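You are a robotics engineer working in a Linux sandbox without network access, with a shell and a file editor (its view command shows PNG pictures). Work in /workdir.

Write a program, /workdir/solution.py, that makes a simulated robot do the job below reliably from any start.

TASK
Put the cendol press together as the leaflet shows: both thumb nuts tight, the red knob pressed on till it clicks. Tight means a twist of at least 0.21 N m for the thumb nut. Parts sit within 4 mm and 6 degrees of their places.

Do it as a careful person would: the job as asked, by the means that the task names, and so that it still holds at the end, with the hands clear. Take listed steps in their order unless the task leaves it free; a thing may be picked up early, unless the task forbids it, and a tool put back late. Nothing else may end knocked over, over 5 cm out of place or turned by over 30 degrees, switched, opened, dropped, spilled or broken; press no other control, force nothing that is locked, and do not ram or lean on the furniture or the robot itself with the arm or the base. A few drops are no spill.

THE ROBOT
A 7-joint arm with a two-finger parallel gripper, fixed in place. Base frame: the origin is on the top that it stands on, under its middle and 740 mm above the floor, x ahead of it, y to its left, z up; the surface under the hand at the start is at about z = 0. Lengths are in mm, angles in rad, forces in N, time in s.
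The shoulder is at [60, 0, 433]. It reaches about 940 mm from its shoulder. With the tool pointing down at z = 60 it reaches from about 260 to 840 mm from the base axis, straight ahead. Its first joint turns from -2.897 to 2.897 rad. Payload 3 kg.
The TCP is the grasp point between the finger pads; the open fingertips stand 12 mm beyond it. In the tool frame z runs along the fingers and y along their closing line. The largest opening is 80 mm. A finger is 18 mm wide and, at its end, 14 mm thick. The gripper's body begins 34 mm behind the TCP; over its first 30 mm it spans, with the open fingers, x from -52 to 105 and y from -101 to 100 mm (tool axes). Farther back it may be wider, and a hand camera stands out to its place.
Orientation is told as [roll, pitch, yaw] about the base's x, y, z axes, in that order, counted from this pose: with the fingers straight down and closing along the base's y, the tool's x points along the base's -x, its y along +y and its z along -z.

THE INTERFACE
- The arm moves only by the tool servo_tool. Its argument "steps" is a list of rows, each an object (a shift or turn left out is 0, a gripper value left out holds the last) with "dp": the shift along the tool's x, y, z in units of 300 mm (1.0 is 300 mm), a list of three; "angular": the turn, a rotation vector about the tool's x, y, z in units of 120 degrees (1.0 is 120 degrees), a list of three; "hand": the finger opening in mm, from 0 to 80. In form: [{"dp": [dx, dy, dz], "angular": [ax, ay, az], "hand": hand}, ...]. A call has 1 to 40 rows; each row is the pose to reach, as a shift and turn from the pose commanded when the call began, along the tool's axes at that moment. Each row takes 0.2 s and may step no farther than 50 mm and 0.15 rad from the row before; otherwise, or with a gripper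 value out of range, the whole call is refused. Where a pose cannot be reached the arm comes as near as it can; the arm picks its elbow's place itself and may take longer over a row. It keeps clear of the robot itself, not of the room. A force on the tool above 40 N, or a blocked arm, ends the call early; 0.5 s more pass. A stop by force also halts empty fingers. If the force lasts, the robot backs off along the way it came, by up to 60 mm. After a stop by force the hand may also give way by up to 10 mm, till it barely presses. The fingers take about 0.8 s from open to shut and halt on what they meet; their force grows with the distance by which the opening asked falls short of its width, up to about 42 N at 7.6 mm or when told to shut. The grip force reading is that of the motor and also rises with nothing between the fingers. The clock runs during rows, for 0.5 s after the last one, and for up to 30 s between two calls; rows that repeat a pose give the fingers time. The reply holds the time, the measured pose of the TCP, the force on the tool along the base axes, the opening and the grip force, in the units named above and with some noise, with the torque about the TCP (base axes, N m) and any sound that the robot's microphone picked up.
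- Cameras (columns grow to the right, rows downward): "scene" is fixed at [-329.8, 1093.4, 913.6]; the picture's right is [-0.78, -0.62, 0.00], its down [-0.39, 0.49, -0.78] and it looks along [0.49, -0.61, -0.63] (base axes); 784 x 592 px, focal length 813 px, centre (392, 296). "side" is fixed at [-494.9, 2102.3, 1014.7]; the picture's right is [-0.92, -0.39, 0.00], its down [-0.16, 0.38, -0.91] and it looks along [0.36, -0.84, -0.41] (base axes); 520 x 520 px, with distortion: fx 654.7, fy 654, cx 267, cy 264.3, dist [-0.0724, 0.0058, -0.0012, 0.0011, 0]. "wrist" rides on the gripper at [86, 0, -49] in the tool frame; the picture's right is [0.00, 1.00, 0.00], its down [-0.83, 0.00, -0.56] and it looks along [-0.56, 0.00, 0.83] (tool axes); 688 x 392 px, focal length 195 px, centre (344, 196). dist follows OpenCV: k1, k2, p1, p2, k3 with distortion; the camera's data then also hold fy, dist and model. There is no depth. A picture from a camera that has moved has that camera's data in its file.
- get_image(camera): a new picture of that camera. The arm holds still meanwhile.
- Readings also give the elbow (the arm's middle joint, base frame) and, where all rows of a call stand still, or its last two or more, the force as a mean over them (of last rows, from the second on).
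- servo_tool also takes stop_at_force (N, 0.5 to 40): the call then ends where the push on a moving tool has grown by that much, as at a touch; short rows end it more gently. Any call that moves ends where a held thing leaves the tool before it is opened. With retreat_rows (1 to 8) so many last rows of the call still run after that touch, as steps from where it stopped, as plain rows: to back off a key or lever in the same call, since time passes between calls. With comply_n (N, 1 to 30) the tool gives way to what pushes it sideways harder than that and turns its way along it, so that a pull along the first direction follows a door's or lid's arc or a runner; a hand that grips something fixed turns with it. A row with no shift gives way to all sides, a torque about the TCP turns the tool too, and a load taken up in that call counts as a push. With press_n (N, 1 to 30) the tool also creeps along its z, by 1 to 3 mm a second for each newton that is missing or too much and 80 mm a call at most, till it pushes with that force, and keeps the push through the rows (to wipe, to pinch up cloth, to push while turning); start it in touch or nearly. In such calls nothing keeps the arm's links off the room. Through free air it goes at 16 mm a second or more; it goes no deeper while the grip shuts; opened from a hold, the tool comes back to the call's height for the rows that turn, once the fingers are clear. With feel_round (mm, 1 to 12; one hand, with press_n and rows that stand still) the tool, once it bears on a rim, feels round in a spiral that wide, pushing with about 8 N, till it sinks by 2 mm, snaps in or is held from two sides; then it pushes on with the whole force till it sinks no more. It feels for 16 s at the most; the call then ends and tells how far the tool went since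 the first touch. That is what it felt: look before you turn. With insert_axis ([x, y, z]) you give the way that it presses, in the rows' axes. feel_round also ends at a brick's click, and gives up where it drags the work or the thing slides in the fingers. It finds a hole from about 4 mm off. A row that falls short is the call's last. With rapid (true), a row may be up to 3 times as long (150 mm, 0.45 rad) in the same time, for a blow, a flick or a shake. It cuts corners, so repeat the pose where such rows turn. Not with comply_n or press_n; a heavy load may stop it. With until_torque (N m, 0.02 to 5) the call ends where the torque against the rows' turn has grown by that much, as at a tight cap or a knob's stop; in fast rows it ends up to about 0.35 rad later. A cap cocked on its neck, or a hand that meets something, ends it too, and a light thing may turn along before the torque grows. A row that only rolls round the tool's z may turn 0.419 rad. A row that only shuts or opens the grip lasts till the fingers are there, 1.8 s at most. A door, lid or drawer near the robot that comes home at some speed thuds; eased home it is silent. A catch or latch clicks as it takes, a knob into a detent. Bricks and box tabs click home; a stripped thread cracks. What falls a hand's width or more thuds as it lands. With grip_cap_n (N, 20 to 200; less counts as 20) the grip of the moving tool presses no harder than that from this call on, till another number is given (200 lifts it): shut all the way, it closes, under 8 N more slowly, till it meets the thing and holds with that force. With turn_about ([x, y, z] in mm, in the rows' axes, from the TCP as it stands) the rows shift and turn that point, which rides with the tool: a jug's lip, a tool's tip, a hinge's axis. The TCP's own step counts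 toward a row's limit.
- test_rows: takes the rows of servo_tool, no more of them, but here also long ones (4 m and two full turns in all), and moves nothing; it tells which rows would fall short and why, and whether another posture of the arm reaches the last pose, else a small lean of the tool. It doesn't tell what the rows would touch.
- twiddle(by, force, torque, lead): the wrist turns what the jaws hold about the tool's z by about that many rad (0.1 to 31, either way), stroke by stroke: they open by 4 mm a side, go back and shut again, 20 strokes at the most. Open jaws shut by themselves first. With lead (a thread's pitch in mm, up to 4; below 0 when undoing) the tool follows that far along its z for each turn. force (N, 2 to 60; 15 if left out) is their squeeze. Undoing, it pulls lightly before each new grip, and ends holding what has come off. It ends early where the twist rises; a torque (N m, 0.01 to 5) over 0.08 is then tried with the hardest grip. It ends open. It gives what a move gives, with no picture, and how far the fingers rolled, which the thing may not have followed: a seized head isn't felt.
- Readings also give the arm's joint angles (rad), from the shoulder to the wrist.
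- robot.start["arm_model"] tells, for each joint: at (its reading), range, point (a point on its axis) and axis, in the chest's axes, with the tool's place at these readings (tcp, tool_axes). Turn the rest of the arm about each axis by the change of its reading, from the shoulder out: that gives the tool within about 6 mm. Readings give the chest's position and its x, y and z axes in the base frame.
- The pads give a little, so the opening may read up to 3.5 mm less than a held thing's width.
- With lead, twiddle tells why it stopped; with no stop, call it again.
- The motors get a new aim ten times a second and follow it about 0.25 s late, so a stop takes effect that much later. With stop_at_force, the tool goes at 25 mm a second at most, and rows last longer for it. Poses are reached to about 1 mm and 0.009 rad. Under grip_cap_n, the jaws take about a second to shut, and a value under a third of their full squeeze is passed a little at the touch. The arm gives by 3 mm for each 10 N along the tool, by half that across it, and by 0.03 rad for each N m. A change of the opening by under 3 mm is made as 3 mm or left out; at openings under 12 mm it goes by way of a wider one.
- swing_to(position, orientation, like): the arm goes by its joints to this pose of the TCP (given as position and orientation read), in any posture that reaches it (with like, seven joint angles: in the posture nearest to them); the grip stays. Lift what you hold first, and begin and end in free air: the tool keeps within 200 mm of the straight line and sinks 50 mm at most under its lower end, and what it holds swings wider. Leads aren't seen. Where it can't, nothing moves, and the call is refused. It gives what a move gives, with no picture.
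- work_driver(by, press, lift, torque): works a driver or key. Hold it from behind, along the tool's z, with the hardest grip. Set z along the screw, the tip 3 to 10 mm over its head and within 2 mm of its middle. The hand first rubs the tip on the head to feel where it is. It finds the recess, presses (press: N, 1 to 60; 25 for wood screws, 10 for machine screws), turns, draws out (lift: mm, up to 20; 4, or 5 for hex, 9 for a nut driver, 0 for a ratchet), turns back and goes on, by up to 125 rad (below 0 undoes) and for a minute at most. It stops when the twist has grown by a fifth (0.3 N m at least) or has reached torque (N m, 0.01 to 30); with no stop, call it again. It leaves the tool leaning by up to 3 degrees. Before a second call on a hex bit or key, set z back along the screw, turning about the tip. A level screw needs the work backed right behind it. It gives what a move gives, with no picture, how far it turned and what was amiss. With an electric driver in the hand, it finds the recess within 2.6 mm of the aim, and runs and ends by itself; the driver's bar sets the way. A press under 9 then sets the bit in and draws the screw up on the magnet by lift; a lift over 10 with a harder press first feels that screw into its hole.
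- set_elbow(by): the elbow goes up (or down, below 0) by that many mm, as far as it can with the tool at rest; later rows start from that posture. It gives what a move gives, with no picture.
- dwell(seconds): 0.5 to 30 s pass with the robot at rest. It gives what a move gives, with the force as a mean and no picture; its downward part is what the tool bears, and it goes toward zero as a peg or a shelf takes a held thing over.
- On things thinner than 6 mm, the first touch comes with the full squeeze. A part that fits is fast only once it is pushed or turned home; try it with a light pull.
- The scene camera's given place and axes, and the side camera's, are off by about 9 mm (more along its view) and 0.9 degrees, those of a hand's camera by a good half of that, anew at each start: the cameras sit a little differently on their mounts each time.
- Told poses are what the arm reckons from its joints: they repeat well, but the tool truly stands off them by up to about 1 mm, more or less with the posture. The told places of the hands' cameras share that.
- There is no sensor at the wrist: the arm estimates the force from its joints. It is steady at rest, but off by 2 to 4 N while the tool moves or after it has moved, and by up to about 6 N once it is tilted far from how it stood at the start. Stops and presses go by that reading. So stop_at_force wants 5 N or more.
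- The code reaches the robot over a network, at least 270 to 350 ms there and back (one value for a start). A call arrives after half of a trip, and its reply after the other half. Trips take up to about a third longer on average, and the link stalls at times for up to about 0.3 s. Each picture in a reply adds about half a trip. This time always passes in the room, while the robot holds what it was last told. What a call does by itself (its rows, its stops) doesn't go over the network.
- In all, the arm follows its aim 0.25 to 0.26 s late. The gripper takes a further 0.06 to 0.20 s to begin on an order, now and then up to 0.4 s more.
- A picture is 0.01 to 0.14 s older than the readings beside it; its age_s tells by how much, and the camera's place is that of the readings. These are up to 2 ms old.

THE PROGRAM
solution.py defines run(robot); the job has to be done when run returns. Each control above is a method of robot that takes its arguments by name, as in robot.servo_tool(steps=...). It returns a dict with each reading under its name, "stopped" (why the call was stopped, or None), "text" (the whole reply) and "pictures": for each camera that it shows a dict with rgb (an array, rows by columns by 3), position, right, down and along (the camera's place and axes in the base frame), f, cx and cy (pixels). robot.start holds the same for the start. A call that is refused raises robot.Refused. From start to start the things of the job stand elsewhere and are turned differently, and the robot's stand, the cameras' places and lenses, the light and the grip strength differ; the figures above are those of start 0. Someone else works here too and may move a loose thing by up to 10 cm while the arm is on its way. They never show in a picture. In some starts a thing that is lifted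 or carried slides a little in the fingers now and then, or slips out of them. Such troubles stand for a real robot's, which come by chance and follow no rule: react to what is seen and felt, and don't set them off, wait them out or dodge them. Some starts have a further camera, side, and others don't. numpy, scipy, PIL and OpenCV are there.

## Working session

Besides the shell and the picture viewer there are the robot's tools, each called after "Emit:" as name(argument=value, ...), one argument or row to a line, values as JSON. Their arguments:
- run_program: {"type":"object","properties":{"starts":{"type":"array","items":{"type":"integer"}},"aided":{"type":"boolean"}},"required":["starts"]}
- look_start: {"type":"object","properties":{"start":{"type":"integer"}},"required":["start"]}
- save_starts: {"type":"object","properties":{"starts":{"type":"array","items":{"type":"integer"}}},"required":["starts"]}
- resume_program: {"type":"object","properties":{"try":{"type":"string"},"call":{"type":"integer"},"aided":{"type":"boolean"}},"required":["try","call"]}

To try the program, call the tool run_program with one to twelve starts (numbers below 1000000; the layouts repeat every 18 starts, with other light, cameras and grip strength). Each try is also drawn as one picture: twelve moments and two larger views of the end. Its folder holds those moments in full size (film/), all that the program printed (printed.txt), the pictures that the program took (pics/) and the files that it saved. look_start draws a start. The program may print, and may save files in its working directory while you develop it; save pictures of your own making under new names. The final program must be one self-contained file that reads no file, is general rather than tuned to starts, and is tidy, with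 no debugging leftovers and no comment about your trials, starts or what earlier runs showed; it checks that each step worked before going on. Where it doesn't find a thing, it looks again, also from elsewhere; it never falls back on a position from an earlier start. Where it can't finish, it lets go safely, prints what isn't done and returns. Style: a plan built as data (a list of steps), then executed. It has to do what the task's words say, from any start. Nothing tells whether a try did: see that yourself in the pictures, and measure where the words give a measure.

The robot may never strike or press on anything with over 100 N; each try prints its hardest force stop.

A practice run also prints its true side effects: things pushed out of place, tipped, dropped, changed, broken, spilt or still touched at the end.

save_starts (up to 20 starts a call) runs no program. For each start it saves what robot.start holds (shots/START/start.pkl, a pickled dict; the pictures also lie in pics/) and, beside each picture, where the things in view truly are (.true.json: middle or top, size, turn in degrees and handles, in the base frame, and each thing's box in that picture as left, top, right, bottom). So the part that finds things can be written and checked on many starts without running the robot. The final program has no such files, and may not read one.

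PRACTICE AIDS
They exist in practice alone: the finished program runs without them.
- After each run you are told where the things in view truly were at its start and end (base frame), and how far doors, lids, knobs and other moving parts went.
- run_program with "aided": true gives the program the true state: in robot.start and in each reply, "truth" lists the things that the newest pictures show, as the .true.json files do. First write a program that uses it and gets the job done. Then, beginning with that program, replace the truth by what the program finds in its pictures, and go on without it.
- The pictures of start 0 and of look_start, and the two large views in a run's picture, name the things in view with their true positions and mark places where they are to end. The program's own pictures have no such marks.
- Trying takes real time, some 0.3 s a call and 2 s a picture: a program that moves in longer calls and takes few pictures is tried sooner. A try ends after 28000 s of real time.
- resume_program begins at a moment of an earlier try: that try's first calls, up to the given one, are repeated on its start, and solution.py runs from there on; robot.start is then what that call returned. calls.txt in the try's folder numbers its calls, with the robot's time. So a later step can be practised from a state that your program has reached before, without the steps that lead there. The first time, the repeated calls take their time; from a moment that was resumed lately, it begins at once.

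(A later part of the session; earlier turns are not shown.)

View /workdir/v/a.png

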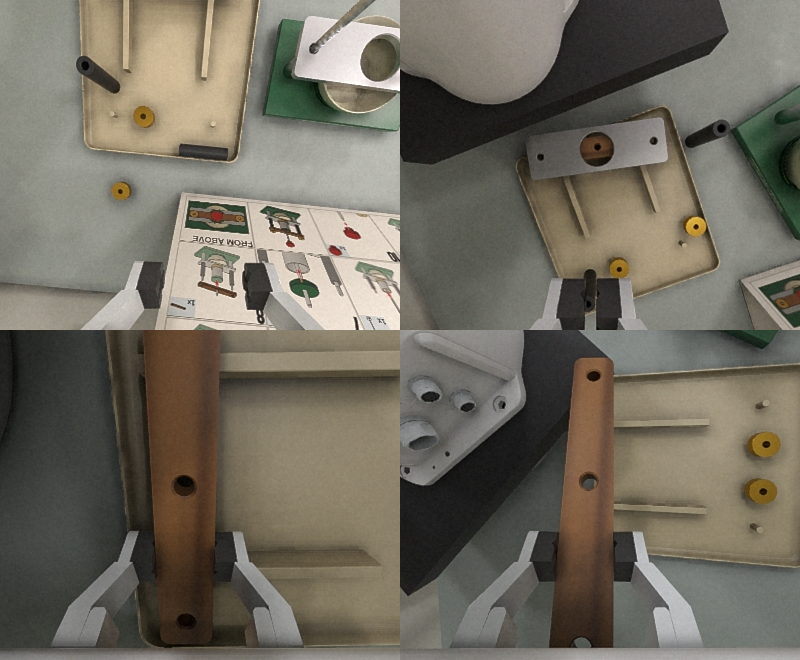

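```bash
cd /workdir && wc -l src/*.py && cat dev/mk.sh && cat src/a_geometry.py src/b_things.py
```

```text
  159 src/a_geometry.py
  108 src/b_things.py
  157 src/c_kinematics.py
   79 src/d_arm.py
  200 src/e_pilot.py
  106 src/f_looks.py
  147 src/g_view.py
  251 src/h_eyes.py
  170 src/i_scout.py
   99 src/j_parts.py
  506 src/k_fitter.py
   38 src/l_plan.py
 2020 total
#!/bin/bash
cd /workdir; cat src/[a-z]_*.py dev/spy.py dev/tail.py > solution.py; python3 -m py_compile solution.py && wc -l solution.py
"""Assemble the cendol press.

The hand camera is calibrated on the spot, the parts are found by fitting their edges to its
pictures, and every move is checked against a model of what stands on the table. The job itself
is the list PLAN at the end of the file. Lengths are in mm; poses are 4 x 4 matrices.
"""
import re
from copy import copy
from dataclasses import dataclass, replace
from functools import lru_cache
from itertools import accumulate, islice, product

import cv2
import numpy as np
from scipy.linalg import block_diag
from scipy.optimize import least_squares
from scipy.spatial.transform import Rotation

# ------------------------------------------------------------------------------------ geometry

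UP = np.array([0.0, 0.0, 1.0])


class Trouble(Exception):
    """A step did not go as it should."""


def shift(x=0.0, y=0.0, z=0.0):
    pose = np.eye(4)
    pose[:3, 3] = x, y, z
    return pose


def turn(x=0.0, y=0.0, z=0.0):
    """The pose that turns by a rotation vector in degrees."""
    pose = np.eye(4)
    pose[:3, :3] = cv2.Rodrigues(np.radians([x, y, z]))[0]
    return pose


def nudge(six):
    """A small motion from three shifts and three turns in degrees."""
    return shift(*six[:3]) @ turn(*six[3:])


def inverse(pose):
    back = np.eye(4)
    back[:3, :3] = pose[:3, :3].T
    back[:3, 3] = -pose[:3, :3].T @ pose[:3, 3]
    return back


def apply(pose, points):
    return np.asarray(points, float) @ pose[:3, :3].T + pose[:3, 3]


def rotation_vector(pose):
    return Rotation.from_matrix(pose[:3, :3]).as_rotvec()


def motion(pose):
    """The reverse of nudge."""
    return np.r_[pose[:3, 3], np.degrees(rotation_vector(pose))]


def heading(pose):
    return np.degrees(np.arctan2(pose[1, 0], pose[0, 0]))


def lean(pose):
    return np.degrees(np.arccos(np.clip(pose[2, 2], -1, 1)))


def wrap(degrees, period=360.0):
    return (degrees + period / 2) % period - period / 2


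def length(vectors):
    return np.linalg.norm(vectors, axis=-1)


def unit(vectors):
    return vectors / np.maximum(length(vectors), 1e-9)[..., None]


def apart(a, b):
    """The level distance between two poses."""
    return length(a[:2, 3] - b[:2, 3])


def between(start, end, pace, turning):
    """Even steps from one pose to another, of at most `pace` mm and `turning` degrees."""
    step = motion(inverse(start) @ end)
    count = int(max(length(step[:3]) / pace, length(step[3:]) / turning)) + 1
    return [start @ nudge(step * (i + 1) / count) for i in range(count)]


def path(poses, pace, turning):
    """Even steps from the first pose through all the others."""
    return [pose for start, end in zip(poses, poses[1:]) for pose in between(start, end, pace, turning)]


def at_height(pose, z):
    return shift(z=z - pose[2, 3]) @ pose


def upright(pose, z):
    return shift(*pose[:2, 3], z) @ turn(z=heading(pose))


def slid(pose, seen):
    """The pose, shifted and turned on its support to where it is seen."""
    return shift(*seen[:2, 3]) @ turn(z=heading(seen @ inverse(pose))) @ shift(*-pose[:2, 3]) @ pose


def ring(radius, z, count):
    angle = (np.arange(count) + 0.5) * 2 * np.pi / count
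    return np.c_[radius * np.cos(angle), radius * np.sin(angle), np.full(count, float(z))]


class Box:
    """A solid block, given by its spans in the axes of `pose`."""

    def __init__(self, x, y, z, pose=np.eye(4)):
        spans = np.array([x, y, z], float)
        self.half = abs(spans[:, 1] - spans[:, 0]) / 2
        self.pose = pose @ shift(*spans.mean(1))
        self.back = inverse(self.pose)

    def distance(self, points):
        beyond = abs(apply(self.back, points)) - self.half
        return length(np.maximum(beyond, 0)) + np.minimum(beyond.max(-1), 0)

    def skin(self, step):
        axes = [np.linspace(-h, h, int(np.ceil(2 * h / step)) + 1) for h in self.half]
        grid = np.stack(np.meshgrid(*axes), -1).reshape(-1, 3)
        return apply(self.pose, grid[(abs(grid) > self.half - 1e-6).any(1)])


class Tube:
    """An upright cylinder, with a bore if one is given."""

    def __init__(self, radius, z, bore=0.0, x=0.0, y=0.0):
        self.radius, self.bore, self.z = radius, bore, z
        self.axis = np.array([x, y, 0.0])

    def distance(self, points):
        out = np.hypot(points[..., 0] - self.axis[0], points[..., 1] - self.axis[1])
        side = np.maximum(out - self.radius, self.bore - out if self.bore else -np.inf)
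        end = np.maximum(self.z[0] - points[..., 2], points[..., 2] - self.z[1])
        return (np.hypot(np.maximum(side, 0), np.maximum(end, 0))
                + np.minimum(np.maximum(side, end), 0))

    def skin(self, step):
        count = max(6, int(2 * np.pi * self.radius / step))
        levels = np.linspace(*self.z, int(np.ceil((self.z[1] - self.z[0]) / step)) + 1)
        return np.vstack([ring(self.radius, z, count) for z in levels]) + self.axis


# ----------------------------------------------------------------------- the things on the table
# Each thing has its origin in the middle of its foot and its length along x.

POST = 76.0
POST_TOP = 178.0


def tray_solids(x, y):
    return [Box((-x, x), (-y, y), (-20, 4))] + [
        solid for s in (-1, 1) for solid in (Box((s * (x - 4), s * x), (-y, y), (0, 14)),
                                             Box((-x, x), (s * (y - 4), s * y), (0, 14)))]


SOLIDS = {
    "base": [Box((-100, 100), (-60, 60), (0, 18))] + [
        Tube(radius, (18, top), x=x) for x in (-POST, POST)
        for radius, top in ((10, 70), (4, POST_TOP))],
    "post": [Tube(4, (70, POST_TOP))],
    "bowl": [Tube(34, (0, 4)), Tube(40, (4, 14), 31), Tube(47, (14, 27), 38),
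             Tube(52, (27, 41), 46)],
    "cradle": [Box((-92, -20), (-29, 29), (0, 8)), Box((20, 92), (-29, 29), (0, 8)),
               Box((-20, 20), (-29, -20), (0, 8)), Box((-20, 20), (20, 29), (0, 8))],
    "spacer": [Tube(10, (0, 74))],
    "sieve": [Tube(21.5, (0, 7)), Tube(29, (7, 11)), Tube(29, (7, 21), 25)],
    "barrel": [Tube(24, (0, 60), 21)],
    "plunger": [Tube(20.5, (0, 14)), Tube(4, (14, 138)), Tube(2.5, (138, 148))],
    "lid": [Tube(20, (0, 6), 4.3), Tube(26.8, (6, 16), 4.3)],
    "yoke": [Box((-92, 92), (-14, 14), (0, 12))],
    "nut": [Tube(8, (0, 6)), Tube(14.8, (4.8, 16))],
    "knob": [Tube(10.5, (0, 13)), Tube(19.8, (13.5, 25.5)), Tube(14, (25, 31))],
    "ribbed tray": tray_solids(120, 130) + [
        solid for s in (-1, 1) for solid in (Box((s * 51, s * 59), (-115, 15), (0, 19)),
                                             Tube(4, (0, 17), x=s * 75, y=75))],
    "blue tray": tray_solids(130, 130),
    "leaflet": [Box((-212, 212), (0, 60), (-30, 299), shift(y=-97) @ turn(x=-27))],
    "fence": [Box((-1200, 1200), (0, 400), (0, 1200))],
    "unseen": [Box((-1000, 1000), (-1000, 1000), (0, 270))],
    "stand": [Box((-260, 147), (-131, 217), (69, 101)), Tube(125, (0, 70)),
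              Box((-100, 75), (-98, 98), (100, 240)), Tube(100, (100, 245), x=60),
              Tube(72, (245, 490), x=60)],
}
# The ends of thin rods, which could pass between the points of a skin.
TIPS = {"base": [(x, 0, POST_TOP - 2 - down) for x in (-POST, POST) for down in range(0, 60, 8)],
        "plunger": [(0, 0, 145 - down) for down in range(0, 60, 8)]}
REVERSIBLE = ("spacer", "barrel", "cradle", "yoke")
UNREAL = ("fence", "unseen")    # space that the arm keeps out of, though nothing shows there


@lru_cache(maxsize=None)
def skin(kind):
    step = 40 if kind in ("stand", "leaflet") + UNREAL else 7
    return np.vstack([solid.skin(step) for solid in SOLIDS[kind]])


@lru_cache(maxsize=None)
def bounds(kind):
    return skin(kind).min(0), skin(kind).max(0)


def height(kind):
    return bounds(kind)[1][2]


def core(kind):
    return shift(z=height(kind) / 2)


def laid(kind, rotation):
    """The pose of a part so turned, with its middle over the origin and its lowest point at height 0."""
    pose = rotation @ inverse(core(kind))
    return shift(z=-apply(pose, skin(kind))[:, 2].min()) @ pose


def top_toward(kind, pose, direction):
    """The pose, told from the other end if both ends are alike and that one faces the direction."""
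    if kind in REVERSIBLE and pose[:3, 2] @ direction < 0:
        return pose @ shift(z=height(kind)) @ turn(x=180)
    return pose


@dataclass(eq=False)
class Thing:
    kind: str
    pose: np.ndarray
    seat: np.ndarray = None     # its pose on the base, once it is built in

    @property
    def middle(self):
        return (self.pose @ core(self.kind))[:3, 3]

    def distance(self, points, within=30.0):
        """How far each point is from the thing, up to `within`."""
        local = apply(inverse(self.pose), points)
        low, high = bounds(self.kind)
        near = ((local > low - within - 2) & (local < high + within + 2)).all(-1)
        distance = np.full(near.shape, float(within))
        if near.any():
            distance[near] = np.minimum(within, np.min(
                [solid.distance(local[near]) for solid in SOLIDS[self.kind]], 0))
        return distance


def clearance(points, things, radii=0.0, within=30.0):
    """The least gap that points, or spheres round them, leave to the table and the things."""
    gaps = [thing.distance(points, within + np.max(radii)) for thing in things]
    return (np.min(gaps + [points[:, 2]], 0) - radii).min()
```

```bash
cd /workdir && cat src/k_fitter.py | head -420
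```

```text
# ------------------------------------------------------------------------------------- the work

ATTEMPTS = 5
TOUCH = 13          # N that end a descent
LIFT = 22           # N that end a withdrawal
PUSH = 30           # N that end a push
SNUG = 0.3          # N m that a nut has to withstand, with a margin over the 0.21 asked for
FIRM = 0.5          # N m with which it is then pulled up
PITCH = 1.25
THREAD = 8.0        # mm that a nut goes down its thread


class Fitter:
    """Takes the parts and builds them into the press."""

    def __init__(self, robot):
        self.arm = Pilot(robot)
        self.scout = Scout(self.arm)
        self.way_out = []       # poses by which the hand leaves its work
        self.pinched = None     # the point of the held part at which the fingers shut
        self.taken = None       # the way by which the hand came to that part
        self.wanted = None      # the part that the present step is about
        self.cleared = set()    # parts that were moved out of its way

    def seat(self, step):
        return self.scout.base.pose @ shift(step.x, 0, step.z)

    def built(self, kind):
        return next(thing for thing in self.arm.things if thing.kind == kind)

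    # Taking a part

    def ways_to_seat(self, step, hold):
        """Ways down to a step's seat for a hand that holds the part so."""
        handling = HANDLING[step.kind]
        top = max(thing.pose[2, 3] + height(thing.kind) for thing in self.arm.things
                  if thing.seat is not None or thing is self.scout.base)
        for spin, level in product(spins(step.kind), {top, max(step.guides[0][1], POST_TOP)}):
            pose = self.seat(step) @ spin @ inverse(hold)
            askew = abs(pose[:3, 0] @ self.seat(step)[:3, 1])
            yield Way(3 * askew * (step.kind == "nut") + 2 * (level < top - 5),
                      [shift(z=level + 14 - step.z) @ pose, pose], handling.released, handling.width)

    def way_to_grip(self, part, step):
        """The best way to a grip that also suits the seat; in a tight spot, a shallower one."""
        arm, handling = self.arm, HANDLING[part.kind]
        for higher in handling.shallower:
            raised = [shift(z=higher) @ grip for grip in handling.grips]
            at_seat = [arm.choose(self.ways_to_seat(step, inverse(grip)), part) for grip in raised]
            usable = [(rank / 3 + way.cost, grip)
                      for rank, (grip, way) in enumerate(zip(raised, at_seat)) if way]
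            for opening, aside in product(map(handling.spread, (WIDE, NARROW)), (0, 45)):
                way = arm.choose(sum((ways_down(cost, part.pose @ spin @ grip, opening, handling.width, aside)
                                      for cost, grip in usable for spin in spins(part.kind)), []), part)
                if way:
                    return way
        return None

    def approach(self, part, way):
        """Follow a way down to a part; gives the views on it, or none if something had moved."""
        arm, scout, views = self.arm, self.scout, []
        poses = [inverse(part.pose) @ pose for pose in way.poses]
        arm.tried.append(way.poses[-1])
        arm.travel(way.joints)
        arm.set_fingers(way.opening)
        for pose in poses[:2]:
            arm.go(part.pose @ pose)
            views.append(scout.look())
            if not scout.review(views[-1:], part):
                return []
        part.pose = slid(part.pose, scout.pinpoint(part, views))
        self.way_out = [part.pose @ pose for pose in poses[-2::-1]]
        arm.go(part.pose @ poses[-2], 5, stop_at_force=10)
        arm.go(part.pose @ poses[-1], 3, stop_at_force=9)
        return views + [scout.look()]

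    def withdraw(self):
        """Rise straight off the work, then leave by the way that the hand came, as far as it is free."""
        arm = self.arm
        poses = [pose for pose in self.way_out if pose[2, 3] > arm.aim[2, 3]]
        for pose in [at_height(arm.aim, first[2, 3]) for first in poses[:1]] + poses[1:]:
            if arm.gap(arm.joints) > 12 and not arm.can_pass([pose]):
                break
            arm.go(pose, 8, stop_at_force=LIFT)
        self.way_out = []

    def draw_out(self, part):
        """Hook the fingers over a bar that lies on the ribs too near the stand, and slide it toward
        free room; false if that cannot be done."""
        arm, tray = self.arm, self.built("ribbed tray").pose
        bar = inverse(tray) @ part.pose
        bar = bar @ turn(z=180 * (abs(heading(bar)) > 90))
        both = [ways_down(abs(x) / 10, tray @ bar @ shift(x, -15, 24.5) @ tool(90, tilt), 60, 60, 40)
                for x, tilt in product((0, -15, 15), (60, 65))]
        one_end = [ways_down(12, tray @ bar @ shift(x, -28, 23) @ tool(90 + yaw, 50), 0, 0, 40)
                   for x, yaw in product((-70, 70), (0, -20, 20, -40, 40))]
        way = lean(bar) < 1 and bar[2, 3] > 15 and bar[1, 3] < -25 and arm.choose(sum(both + one_end, []))
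        if way and self.approach(part, way):
            arm.move(shift(z=-4.5) @ arm.aim, 1, stop_at_force=7)
            end = shift(np.clip(bar[0, 3], -10, 10), -4, bar[2, 3]) if way.opening else shift(y=50) @ bar
            steeper = shift(0, -14, 12) @ turn(x=14) @ shift(0, 14, -12)
            arm.move(tray @ end @ steeper @ inverse(tray @ bar) @ arm.aim, 4, 2, stop_at_force=12)
            self.way_out = [shift(z=80) @ arm.aim]
            self.withdraw()
            part.pose = tray @ end
            self.scout.recover(part)
        return bool(way)

    def shut_on(self, part, way, views):
        arm = self.arm
        seen = self.scout.pinpoint(part, views)
        arm.settle(slid(part.pose, seen) @ inverse(part.pose) @ arm.aim, [(0, 0, 0)], 1)
        arm.set_fingers(HANDLING[part.kind].gripping)
        arm.held, arm.hold = part, top_toward(part.kind, inverse(arm.pose) @ seen, -UP)
        self.taken = way
        self.check_hold([self.scout.look()], HANDLING[part.kind].play)

    def rearrange(self, part):
        """Take a part by any grip and stand it in the open, as upright as may be; false if none has room."""
        spread = HANDLING[part.kind].spread
        poses = [(cost, part.pose @ spin @ grip, width)
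                 for cost, grip, width in pinches(part.kind) for spin in spins(part.kind)]
        for spare in (WIDE, NARROW):
            way = self.arm.choose([way for cost, pose, width in poses
                                   if lean(pose @ DOWN) < 65 and abs(pose[2, 1]) < 0.45
                                   for way in ways_down(cost, pose, spread(spare, width), width)], part)
            if way:
                if views := self.approach(part, way):
                    self.shut_on(part, way, views)
                    self.withdraw()
                    self.set_aside()
                    self.scout.recover(part)
                return True
        return False

    def make_room(self, part):
        """Get a part to where the hand can grip it, or else its neighbour out of the way."""
        if part.kind == "yoke" and self.draw_out(part):
            return
        if self.rearrange(part):
            return
        for other in sorted(filter(is_loose_part, self.arm.others(part, *self.cleared)),
                            key=lambda other: length(other.middle - part.middle)):
            if length(other.middle - part.middle) < 60 + height(other.kind) and self.rearrange(other):
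                return self.cleared.add(other)
        raise Trouble(f"the hand has no room at the {part.kind}")

    def grip(self, part, step):
        for _ in range(8):
            way = lean(part.pose) < 1 and self.way_to_grip(part, step)
            if not way:
                self.make_room(part)
            elif views := self.approach(part, way):
                return self.shut_on(part, way, views)
        raise Trouble(f"the hand did not get to the {part.kind}")

    def holding(self):
        return bool(self.arm.held) and abs(self.arm.width - self.taken.shut) < 3.5

    def check_hold(self, views, settling=None):
        if not self.holding():
            raise Trouble(f"the fingers do not hold the {self.arm.held.kind}")
        self.scout.gauge(views, settling)
        pinched = inverse(self.arm.hold)[:3, 3]
        if settling:
            self.pinched = pinched
        elif length(pinched - self.pinched) > 7:
            raise Trouble(f"the {self.arm.held.kind} has slid too far in the fingers")

    # Bringing it to its seat

    def side_views(self, above, kind):
        """Views of the press from either side of a pose over it."""
        arm, views = self.arm, []
        ahead = unit((apply(above, CAMERA) - above[:3, 3]) * (1, 1, 0))
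        for side in (-45, 45):
            offset = side * np.cross(UP, ahead) - HANDLING[kind].step_back * ahead + 10 * UP
            for aside in (shift(*(share * offset)) @ above for share in (1, 0.5)):
                if arm.can_pass([aside, above]):
                    arm.go(aside)
                    break
            views.append(self.scout.look())
        return views

    def carry(self, step):
        """Bring the held part over its seat; gives views of the press from there."""
        arm, scout = self.arm, self.scout
        for _ in range(3):
            way = arm.choose(self.ways_to_seat(step, arm.hold), margin=0.1)
            if not way:
                break
            arm.tried.append(way.poses[-1])
            arm.travel(way.joints)
            views = self.side_views(way.poses[0], step.kind)
            self.check_hold(views)
            if scout.base in scout.unmoved or scout.track(scout.base, views):
                scout.put(scout.base, upright(scout.pinpoint(scout.base, views), 0))
                arm.go(way.poses[0])
                if abs(arm.joints - way.joints).max() > 0.15:
                    arm.travel(way.joints)
                self.way_out = way.poses[:1]
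                return views
            scout.review(views, scout.base)
        raise Trouble(f"the {step.kind} could not be brought over its place")

    def target(self, step, guide, level, views):
        """Where the held part has to be to pass onto its guide, as the views show it."""
        scout, base = self.scout, self.scout.base

        def centre(thing, *but):
            return apply(scout.pinpoint(thing, views, *but), (level - thing.pose[2, 3]) * UP)
        yaw = heading(self.arm.aim @ self.arm.hold)
        if guide == "post" or step.kind in LONG:
            tips = [centre(Thing("post", base.pose @ shift(step.x + x)), base)
                    for x in holes(step.kind)[:, 0]]
            if step.kind in LONG:
                yaw += wrap(np.degrees(np.arctan2(*(tips[1] - tips[0])[1::-1])) - yaw, 180)
        middle = np.mean(tips, 0) if guide == "post" else centre(self.built(guide))
        return shift(*middle[:2], level) @ turn(z=yaw)

    def foot(self):
        """The height of the held part's underside, at its higher end."""
        return apply(self.arm.pose @ self.arm.hold, holes(self.arm.held.kind))[:, 2].max()

    def lower(self, level, pace):
        """Lower the held part to a level, or until it bears on something."""
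        arm = self.arm
        drop = (arm.aim @ arm.hold)[2, 3] - level
        return arm.move(shift(z=-drop) @ arm.aim, pace, stop_at_force=TOUCH)

    def hover(self, pose):
        arm = self.arm
        goal = shift(z=4) @ pose @ inverse(arm.hold)
        arm.go(goal, 4, stop_at_force=TOUCH)
        arm.settle(goal, apply(arm.hold, holes(arm.held.kind)))

    def thread(self, step, guide, level, views):
        """Pass the held part onto or into its guide, whose top is at a level."""
        arm, scout = self.arm, self.scout
        self.hover(self.target(step, guide, level, views))
        for offset in [(0, 0, 0)] * 2 + list(ring(1.0, 0, 6)):
            close = [scout.look()]
            self.check_hold(close)
            self.hover(shift(*offset) @ self.target(step, guide, level, views + close))
            self.lower(level - 5.5, 1)
            self.check_hold([scout.look()])
            NOTE("gate", step.kind, guide, offset, round(self.foot() - level, 1), arm.force)  # DEV
            if self.foot() < level - 2.7:
                return
            arm.go(shift(z=level + 4 - self.foot()) @ arm.pose, 4)
        raise Trouble(f"the {step.kind} does not pass the {guide}")

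    # Finishing it there

    def let_go(self, spare=12):
        arm = self.arm
        arm.held.pose = arm.pose @ arm.hold
        arm.move(at_height(arm.aim, arm.pose[2, 3]))
        arm.set_fingers(HANDLING[arm.held.kind].spread(spare, self.taken.shut))
        arm.held = None

    def wriggle(self):
        """Work the held part past an edge on which it has caught."""
        arm = self.arm
        start = at_height(arm.aim, arm.pose[2, 3]) @ arm.hold
        poses = [start @ nudge((1.2 * np.sin(i / 1.4), 1.2 * np.cos(i / 1.4), -i / 15, 0, 0, 0.7 * np.sin(i / 2.2)))
                 for i in range(38)] + [start @ shift(z=-2.6)]
        arm.follow([pose @ inverse(arm.hold) for pose in poses], stop_at_force=LIFT)

    def set_down(self, step):
        for _ in range(5):
            if self.foot() < step.z + 10 or self.lower(step.z + 6, 2):
                break
            self.wriggle()
        self.lower(step.z - 1.5, 0.6)
        NOTE("down", step.kind, round(self.foot() - step.z, 1), self.arm.force)  # DEV
        if (self.arm.pose @ self.arm.hold)[2, 3] > step.z + 3:
            raise Trouble(f"the {step.kind} sticks above its seat")
        self.let_go()

    def let_slide(self, step):
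        """Let a part slide the last way down its guides by itself: in the fingers it would cant."""
        part = self.arm.held
        self.lower(self.foot() - 3, 1)
        self.let_go()
        part.pose = upright(part.pose, step.z)

    def sweep(self, nut, sense):
        """How far the open hand can roll one way round a nut, in degrees."""
        arm, low = self.arm, nut.pose @ HANDLING["nut"].grips[0]
        for angle in range(0, sense * 90, sense * 5):
            joints = servoed(arm.joints[None], [arm.pose, low @ turn(z=angle + sense * 12)])[0][0]
            if (not JOINT_RANGE[6, 0] < joints[6] < JOINT_RANGE[6, 1] or Linkage(joints).own_gap() < 4
                    or arm.room([low @ turn(z=angle + sense * 5)], arm.width, nut) < 4):
                break
        return angle

    def stroke(self, nut, span, torque, squeeze):
        """Grip the nut and turn it on; true if it withstood the torque."""
        arm, handling = self.arm, HANDLING["nut"]

        def centre():
            across = unit(arm.pose[:3, 1] * (1, 1, 0))
            nut.pose = shift(*(0.5 * across * (across @ (arm.pose - nut.pose)[:3, 3]))) @ nut.pose
        start, end = (handling.grips[0] @ turn(z=angle) for angle in span)
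        arm.go(nut.pose @ start, turning=14)
        arm.set_fingers(0, grip_cap_n=squeeze)
        if abs(arm.width - handling.width) > 3.5:
            raise Trouble("the fingers do not find the nut")
        centre()
        arm.move(nut.pose @ end, until_torque=torque)
        withstood = "torque" in (arm.reply["stopped"] or "")
        centre()
        arm.set_fingers(handling.released)
        return withstood

    def screw_tight(self, step):
        """Turn the nut down stroke by stroke. The pads slip before the thread takes harm."""
        arm, nut = self.arm, self.arm.held
        self.let_go()
        left, stops = min(nut.pose[2, 3] - step.z + 1, THREAD), 0
        nut.pose = shift(*nut.pose[:2, 3], step.z) @ turn(z=heading(arm.aim @ DOWN))
        span = [self.sweep(nut, sense) for sense in (-1, 1)]
        if span[1] - span[0] < 30:
            raise Trouble("the hand has no room to turn the nut")
        while stops < 3:
            if left < -THREAD:
                raise Trouble("the nut does not come tight")
            nut.pose = at_height(nut.pose, step.z + max(left, 0))
            stops = stops + 1 if self.stroke(nut, span, SNUG, 25 + 4 * max(-left - 1, 0)) else 0
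            left -= PITCH * (span[1] - span[0]) / 360
        nut.pose = at_height(nut.pose, step.z)
        for _ in range(2):
            self.stroke(nut, span, FIRM, 28)

    def push(self, depth):
        """Push straight down, a millimetre at a time; true once something has clicked."""
        arm, rest = self.arm, self.arm.force[2]
        for _ in range(int(depth)):
            if "snap" in arm.heard or arm.force[2] - rest > PUSH:
                break
            arm.follow([shift(z=-1) @ arm.aim] * 3)
        return "snap" in arm.heard

    def press_home(self, step):
        """Press the knob on; should it slide up in the grip, press it with the shut fingers."""
        arm, knob = self.arm, self.arm.held
        clicked = self.push(self.foot() - step.z + 9)
        self.let_go()
        if not clicked:
            tips = apply(arm.aim, hand_skin(0))
            tip = tips[tips[:, 2] < tips[:, 2].min() + 1].mean(0)
            over = shift(*knob.pose[:2, 3], step.z + height("knob") + 7) @ shift(*-tip) @ arm.aim
            arm.through([at_height(arm.aim, over[2, 3]), over], 8)
            arm.set_fingers(0)
            clicked = self.push(20)
        knob.pose = at_height(knob.pose, step.z)
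        if not clicked:
            raise Trouble("the knob did not click")

    def accept(self, part, step, pose):
        """Count a part as built in, if it is seen to sit in its place."""
        off = inverse(self.seat(step)) @ pose
        if length(off[:3, 3]) > 4 or lean(off) > 6:
            raise Trouble(f"the {part.kind} does not sit in its place")
        part.seat = shift(step.x, 0, step.z) @ turn(z=heading(off))
        part.pose = self.scout.base.pose @ part.seat

    def inspect(self, part, step):
        """Lift the hand off a part, and see how it sits."""
        arm, scout = self.arm, self.scout
        self.withdraw()
        views = self.side_views(arm.aim, part.kind)
        scout.put(scout.base, upright(scout.pinpoint(scout.base, views), 0))
        fit = Fit(part.kind, part.pose, views, arm.others(part), (2, 2, 2, 1, 1, 1)).refine()
        NOTE("inspect", part.kind, fit.count, round(fit.quality, 2), (inverse(self.seat(step)) @ fit.pose)[:3, 3], round(lean(fit.pose), 1), "err", ERR(part.kind, fit.pose))  # DEV
        if fit.quality < GONE:
            raise Trouble(f"the {part.kind} does not show in its place")
        self.accept(part, step, fit.pose)

    def threaded(self, step):
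        """Whether the held part has passed its last guide."""
        pose = self.arm.pose @ self.arm.hold
        return apart(pose, self.seat(step)) < 4 and lean(pose) < 15 and self.foot() < step.guides[-1][1] - 2

    def fit(self, part, step):
        arm = self.arm
        self.grip(part, step)
        if self.threaded(step):
            self.way_out = [shift(z=step.guides[0][1] + 14 - self.foot()) @ arm.aim]
        else:
            self.withdraw()
            self.check_hold([self.scout.look()])
            views = self.carry(step)
            for guide, level in step.guides:
                self.thread(step, guide, level, views)
        step.finish(self, step)
        self.inspect(part, step)

    # When something goes wrong

    def open_spots(self, part):
        """Free places between the trays and the leaflet, each with a cost for its nearness to other things."""
        arm, desk = self.arm, self.built("leaflet").pose
        (x0, y0), (x1, y1) = sorted(tuple((inverse(desk) @ self.built(tray).pose)[:2, 3]) for tray in TRAYS)
        if part.kind in LONG:
            yield from ((0, self.built("ribbed tray").pose @ shift(0, y, 19)) for y in (-8, -22))
        for x, y in product(np.arange(x0 - 70, x1 + 75, 35), np.arange(max(y0, y1) - 70, -20, 35)):
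            spot = self.scout.resting(part.kind, desk @ shift(x, y))
            room = min(thing.distance(apply(spot, skin(part.kind)), 110).min()
                       for thing in arm.others() if thing.kind not in TRAYS)
            if room > 15 and spot[2, 3] < 5 and all(
                    apart(spot, thing.pose) > 150 for thing in (self.scout.base, self.wanted) if thing is not part):
                yield 100 / room + apart(spot, part.pose) / 400, spot

    def set_aside(self):
        """Put the held part down on a free spot, as upright as the hand can."""
        arm, part, width = self.arm, self.arm.held, self.taken.shut
        opening = HANDLING[part.kind].spread(WIDE, width)
        part.pose = arm.pose @ arm.hold
```

```bash
cd /workdir && sed -n 420,510p src/k_fitter.py; cat src/l_plan.py src/j_parts.py
```

```text
        part.pose = arm.pose @ arm.hold
        best = sorted(stances(part.kind, arm.hold, opening), key=lambda stance: stance[0])[:5:2]
        for _ in range(3):
            ways = []
            for (cost, spot), (more, stance), spin in product(
                    self.open_spots(part), best, spins(part.kind)[::1 if part.kind in LONG else 3]):
                pose = spot @ spin @ stance
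                averted = max(pose[:3, 2] @ unit(pose[:3, 3] * (1, 1, 0)), 0)
                if clearance(apply(shift(z=9) @ pose, skin(part.kind)), arm.others()) > 8:
                    ways += ways_down(cost + more + 4 * averted, pose @ inverse(arm.hold), opening, width)
            way = arm.choose(ways)
            if not way:
                break
            arm.tried.append(way.poses[-1])
            arm.travel(way.joints)
            part.pose = way.poses[-1] @ arm.hold
            if self.scout.review([self.scout.look()], part):
                self.way_out = way.poses[-2::-1]
                if arm.through(way.poses[1:], 4, stop_at_force=TOUCH):
                    spare = min(arm.room(way.poses[-1:], opening) - 1, TIP_OVER + 2)
                    arm.move(shift(z=-spare) @ arm.aim, 1, stop_at_force=7)
                self.let_go(WIDE)
                return self.withdraw()
        raise Trouble(f"there is no place to put the {part.kind} down")

    def get_clear(self):
        """Take the hand out of the work, and put down what it holds."""
        arm = self.arm
        if self.holding():
            try:
                self.withdraw()
                return self.set_aside()
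            except Trouble:
                if self.holding():
                    self.way_out = self.way_out or [arm.aim]
                    self.lower(0, 4)
        if arm.held:
            self.let_go()
        self.withdraw()

    def on_guides(self, part, step):
        """Look for a part on its way down to its seat; true if it is there."""
        scout, seat = self.scout, self.seat(step)
        poses = [shift(z=rise) @ seat @ turn(x=1) for rise in np.arange(0, step.guides[0][1] - step.z + 5, 10)]
        views = scout.tour(shift(z=height(part.kind))[:3, 3] + seat[:3, 3], CLOSE_GAZES)
        fit = views and scout.likeliest(part, poses, views)
        if not fit or fit.score() < FAIR:
            return False
        part.pose = top_toward(part.kind, fit.pose, UP)
        if apart(part.pose, seat) < 4 and lean(part.pose) < 8:
            part.pose = upright(part.pose, part.pose[2, 3])
        return True

    def resume(self, part, step):
        """Go on after a mishap, from wherever the part now is."""
        self.get_clear()
        seat = self.seat(step)
        if not (apart(part.pose, seat) < 30 and self.on_guides(part, step)):
            self.scout.recover(part)
        if (step.finish in (Fitter.set_down, Fitter.let_slide) and lean(part.pose) < 1
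                and length((part.pose - seat)[:3, 3]) < 3):
            return self.accept(part, step, part.pose)
        self.fit(part, step)

    def build(self, step):
        """Do one step of the plan, in several attempts if need be."""
        arm = self.arm
        arm.tried, arm.heard, self.scout.unmoved, self.cleared = [], "", set(), set()
        spare = [thing for thing in arm.things if thing.kind == step.kind and thing.seat is None]
        self.wanted = part = min(spare, key=lambda thing: apart(thing.pose, self.seat(step)))
        for attempt in range(ATTEMPTS):
            try:
                return self.resume(part, step) if attempt else self.fit(part, step)
            except (Trouble, arm.robot.Refused) as trouble:
                print(f"Attempt {attempt + 1} at the {step.kind}: {trouble}.")
        raise Trouble(f"the {step.kind} could not be fitted")

    def retire(self):
        """End with the hand empty and well clear of everything."""
        arm = self.arm
        try:
            self.get_clear()
            arm.go(forward(arm.aloft(arm.joints)))
        except (Trouble, arm.robot.Refused) as trouble:
            print(f"The hand may not be clear: {trouble}.")


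# ------------------------------------------------------------------------------------- the plan

@dataclass
class Step:
    kind: str
    x: float            # the part's place along the base
    z: float            # the height of its foot there
    guides: list        # what it passes onto on its way down, and the height of that thing's top
    finish: callable


PLAN = [
    Step("bowl", 0, 18, [("base", 24)], Fitter.set_down),
    Step("cradle", 0, 70, [("post", POST_TOP)], Fitter.set_down),
    Step("spacer", -POST, 78, [("post", POST_TOP)], Fitter.set_down),
    Step("spacer", POST, 78, [("post", POST_TOP)], Fitter.set_down),
    Step("sieve", 0, 71, [("cradle", 78)], Fitter.set_down),
    Step("barrel", 0, 82, [("sieve", 92)], Fitter.set_down),
    Step("plunger", 0, 82, [("barrel", 142)], Fitter.set_down),
    Step("lid", 0, 136, [("plunger", 230), ("barrel", 142)], Fitter.set_down),
    Step("yoke", 0, 152, [("plunger", 230), ("post", POST_TOP)], Fitter.let_slide),
    Step("nut", -POST, 164, [("post", POST_TOP)], Fitter.screw_tight),
    Step("nut", POST, 164, [("post", POST_TOP)], Fitter.screw_tight),
    Step("knob", 0, 223, [("plunger", 230)], Fitter.press_home),
]


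def run(robot):
    fitter, undone = Fitter(robot), list(PLAN)
    try:
        fitter.scout.survey()
        while undone:
            fitter.build(undone[0])
            print(f"The {undone.pop(0).kind} is in place.")
        print("The press is assembled.")
    except (Trouble, robot.Refused) as trouble:
        print(f"Stopping: {trouble}. Not fitted: {', '.join(step.kind for step in undone)}.")
    fitter.retire()
# ------------------------------------------------------------------------ how the parts are held

@dataclass
class Handling:
    grips: list         # poses of the tool in the part's axes, the best first
    opening: int        # of the fingers on their way to the part
    width: float        # what they read when they hold it
    belts: tuple = ()   # heights at which it can be pinched from any direction
    play: tuple = (2, 2, 0.3, 0.7, 0.7, 1.5)    # how it may shift and turn as they shut
    step_back: float = 35   # from over its seat, for the camera to see the seat past it
    shallower: tuple = (0, 3)   # how much higher than its grips the part may be taken

    @property
    def gripping(self):
        """What the fingers are told: they spread to hold a part by a hole."""
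        return self.width + 14 if self.opening < self.width else 0

    @property
    def released(self):
        return self.spread(12)

    def spread(self, most, width=None):
        """The opening round the part where it has some width, with at most so much to spare."""
        return min(round((width or self.width) + min(self.opening - self.width, most)), 80)


def grips(z, *tilts):
    return [shift(z=z) @ tool(0, tilt) for tilt in tilts]


HANDLING = {
    "bowl": Handling([shift(0, side * 49.5, 38) @ tool(0, 0, side * 13) for side in (1, -1)],
                     24, 4.5, play=(2, 2, 2, 3, 3, 2)),
    "cradle": Handling([shift(z=7) @ tool(yaw) for yaw in (35, -35, 60, -60, 90, 15, -15)],
                       4, 16.5, play=(0.6, 0.6, 0.5, 0.7, 0.7, 1.5), shallower=(0, 3, 6.5)),
    "spacer": Handling(grips(71, 15, 0, 30, -15), 40, 18.3, (12, 37, 62)),
    "sieve": Handling(grips(21.5, 0, 20, -20), 76, 58, (10, 18)),
    "barrel": Handling(grips(53, 0, 20, -20), 70, 48, (12, 30, 48)),
    "plunger": Handling(grips(128, 20, 0, -20), 34, 8.1, (60, 90, 120)),
    "lid": Handling([shift(2, 0, 17.5) @ tool(0, 42), shift(1.5, 0, 26.3) @ tool(0, 42),
                     shift(-2, 0, 17.5) @ tool(0, -42)], 70, 51.5, (8, 14)),
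    "yoke": Handling([shift(37, 0, 10) @ tool(0, tilt) for tilt in (20, 0)],
                     50, 27.6, (6,), step_back=-25, shallower=(0, 3, 6)),
    "nut": Handling(grips(17, 0), 44, 28.8, (8, 14)),
    "knob": Handling(grips(24, 15, 0, 30), 60, 39.1, (16, 23)),
}
WIDE, NARROW = 30, 8    # mm that the open fingers have to spare round a part
TIP_OVER = 8.5      # mm over the ground from which a part may be let tip onto its foot


def spins(kind):
    """The turns under which a part is the same."""
    return [turn(z=yaw) for yaw in range(0, 360, PERIODS.get(kind, 10))]


def holes(kind):
    """The points under a part that have to meet their counterparts."""
    return np.array([(-POST, 0, 0), (POST, 0, 0)] if kind in LONG else [(0, 0, 0)], float)


def stances(kind, hold, opening):
    """Poses over the origin in which the hand can put a part down, each with its cost."""
    grip = inverse(hold)
    axis = unit(np.cross(UP, grip[:3, 2]) + 1e-3 * grip[:3, 1])
    for angle in range(0, 125, 5):
        pose = laid(kind, turn(*(angle * axis)))
        hand = pose @ grip
        rise, tilt = max(3 - apply(hand, hand_skin(opening))[:, 2].min(), 0), lean(hand @ DOWN)
        if rise < TIP_OVER and tilt < 78:
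            cost = angle / 8 + (angle > 0) + rise / 4 + (tilt / 50) ** 2 + 10 * abs(hand[2, 1])
            yield cost, shift(z=rise) @ pose


@lru_cache(maxsize=None)
def pinches(kind):
    """Every grip by which a part can be lifted, with the cost of putting it down so and its width."""
    handling = HANDLING[kind]
    across = handling.grips + [grip for z in handling.belts for grip in grips(z, *range(0, 360, 10))]
    by_ends = [core(kind) @ turn(x=side) @ tool() for side in (-90, 90) if handling.belts]
    found = []
    for width, centred in ((handling.width, across), (height(kind), by_ends)):
        opening = handling.spread(WIDE, width)
        for grip, back, aside in product(centred, (0, 5, 9), (0, -6, 6)):
            hold = inverse(grip @ shift(aside, 0, -back))
            costs = [cost for cost, _ in stances(kind, top_toward(kind, hold, -UP), opening)]
            if costs and Thing(kind, hold).distance(hand_skin(opening)).min() > 1:
                found.append((min(costs) + back / 7 + abs(aside) / 10, inverse(hold), width))
    return found


def ways_down(cost, pose, opening, shut, aside=0.0):
    """From above all loose things down to a pose, at the last slanting toward the robot if asked."""
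    standoff = shift(*(aside * unit(pose[:3, 3] * (1, 1, 0)) + 65 * UP)) @ pose
    straight = [at_height(standoff, max(standoff[2, 3] + 40, 190)), standoff]
    leaned = [leaned_out(above) for above in straight]
    return [Way(cost + aside / 30, above + [shift(z=15) @ pose, pose], opening, shut)
            for above in ([straight] if np.allclose(straight, leaned) else [leaned, straight])]
```

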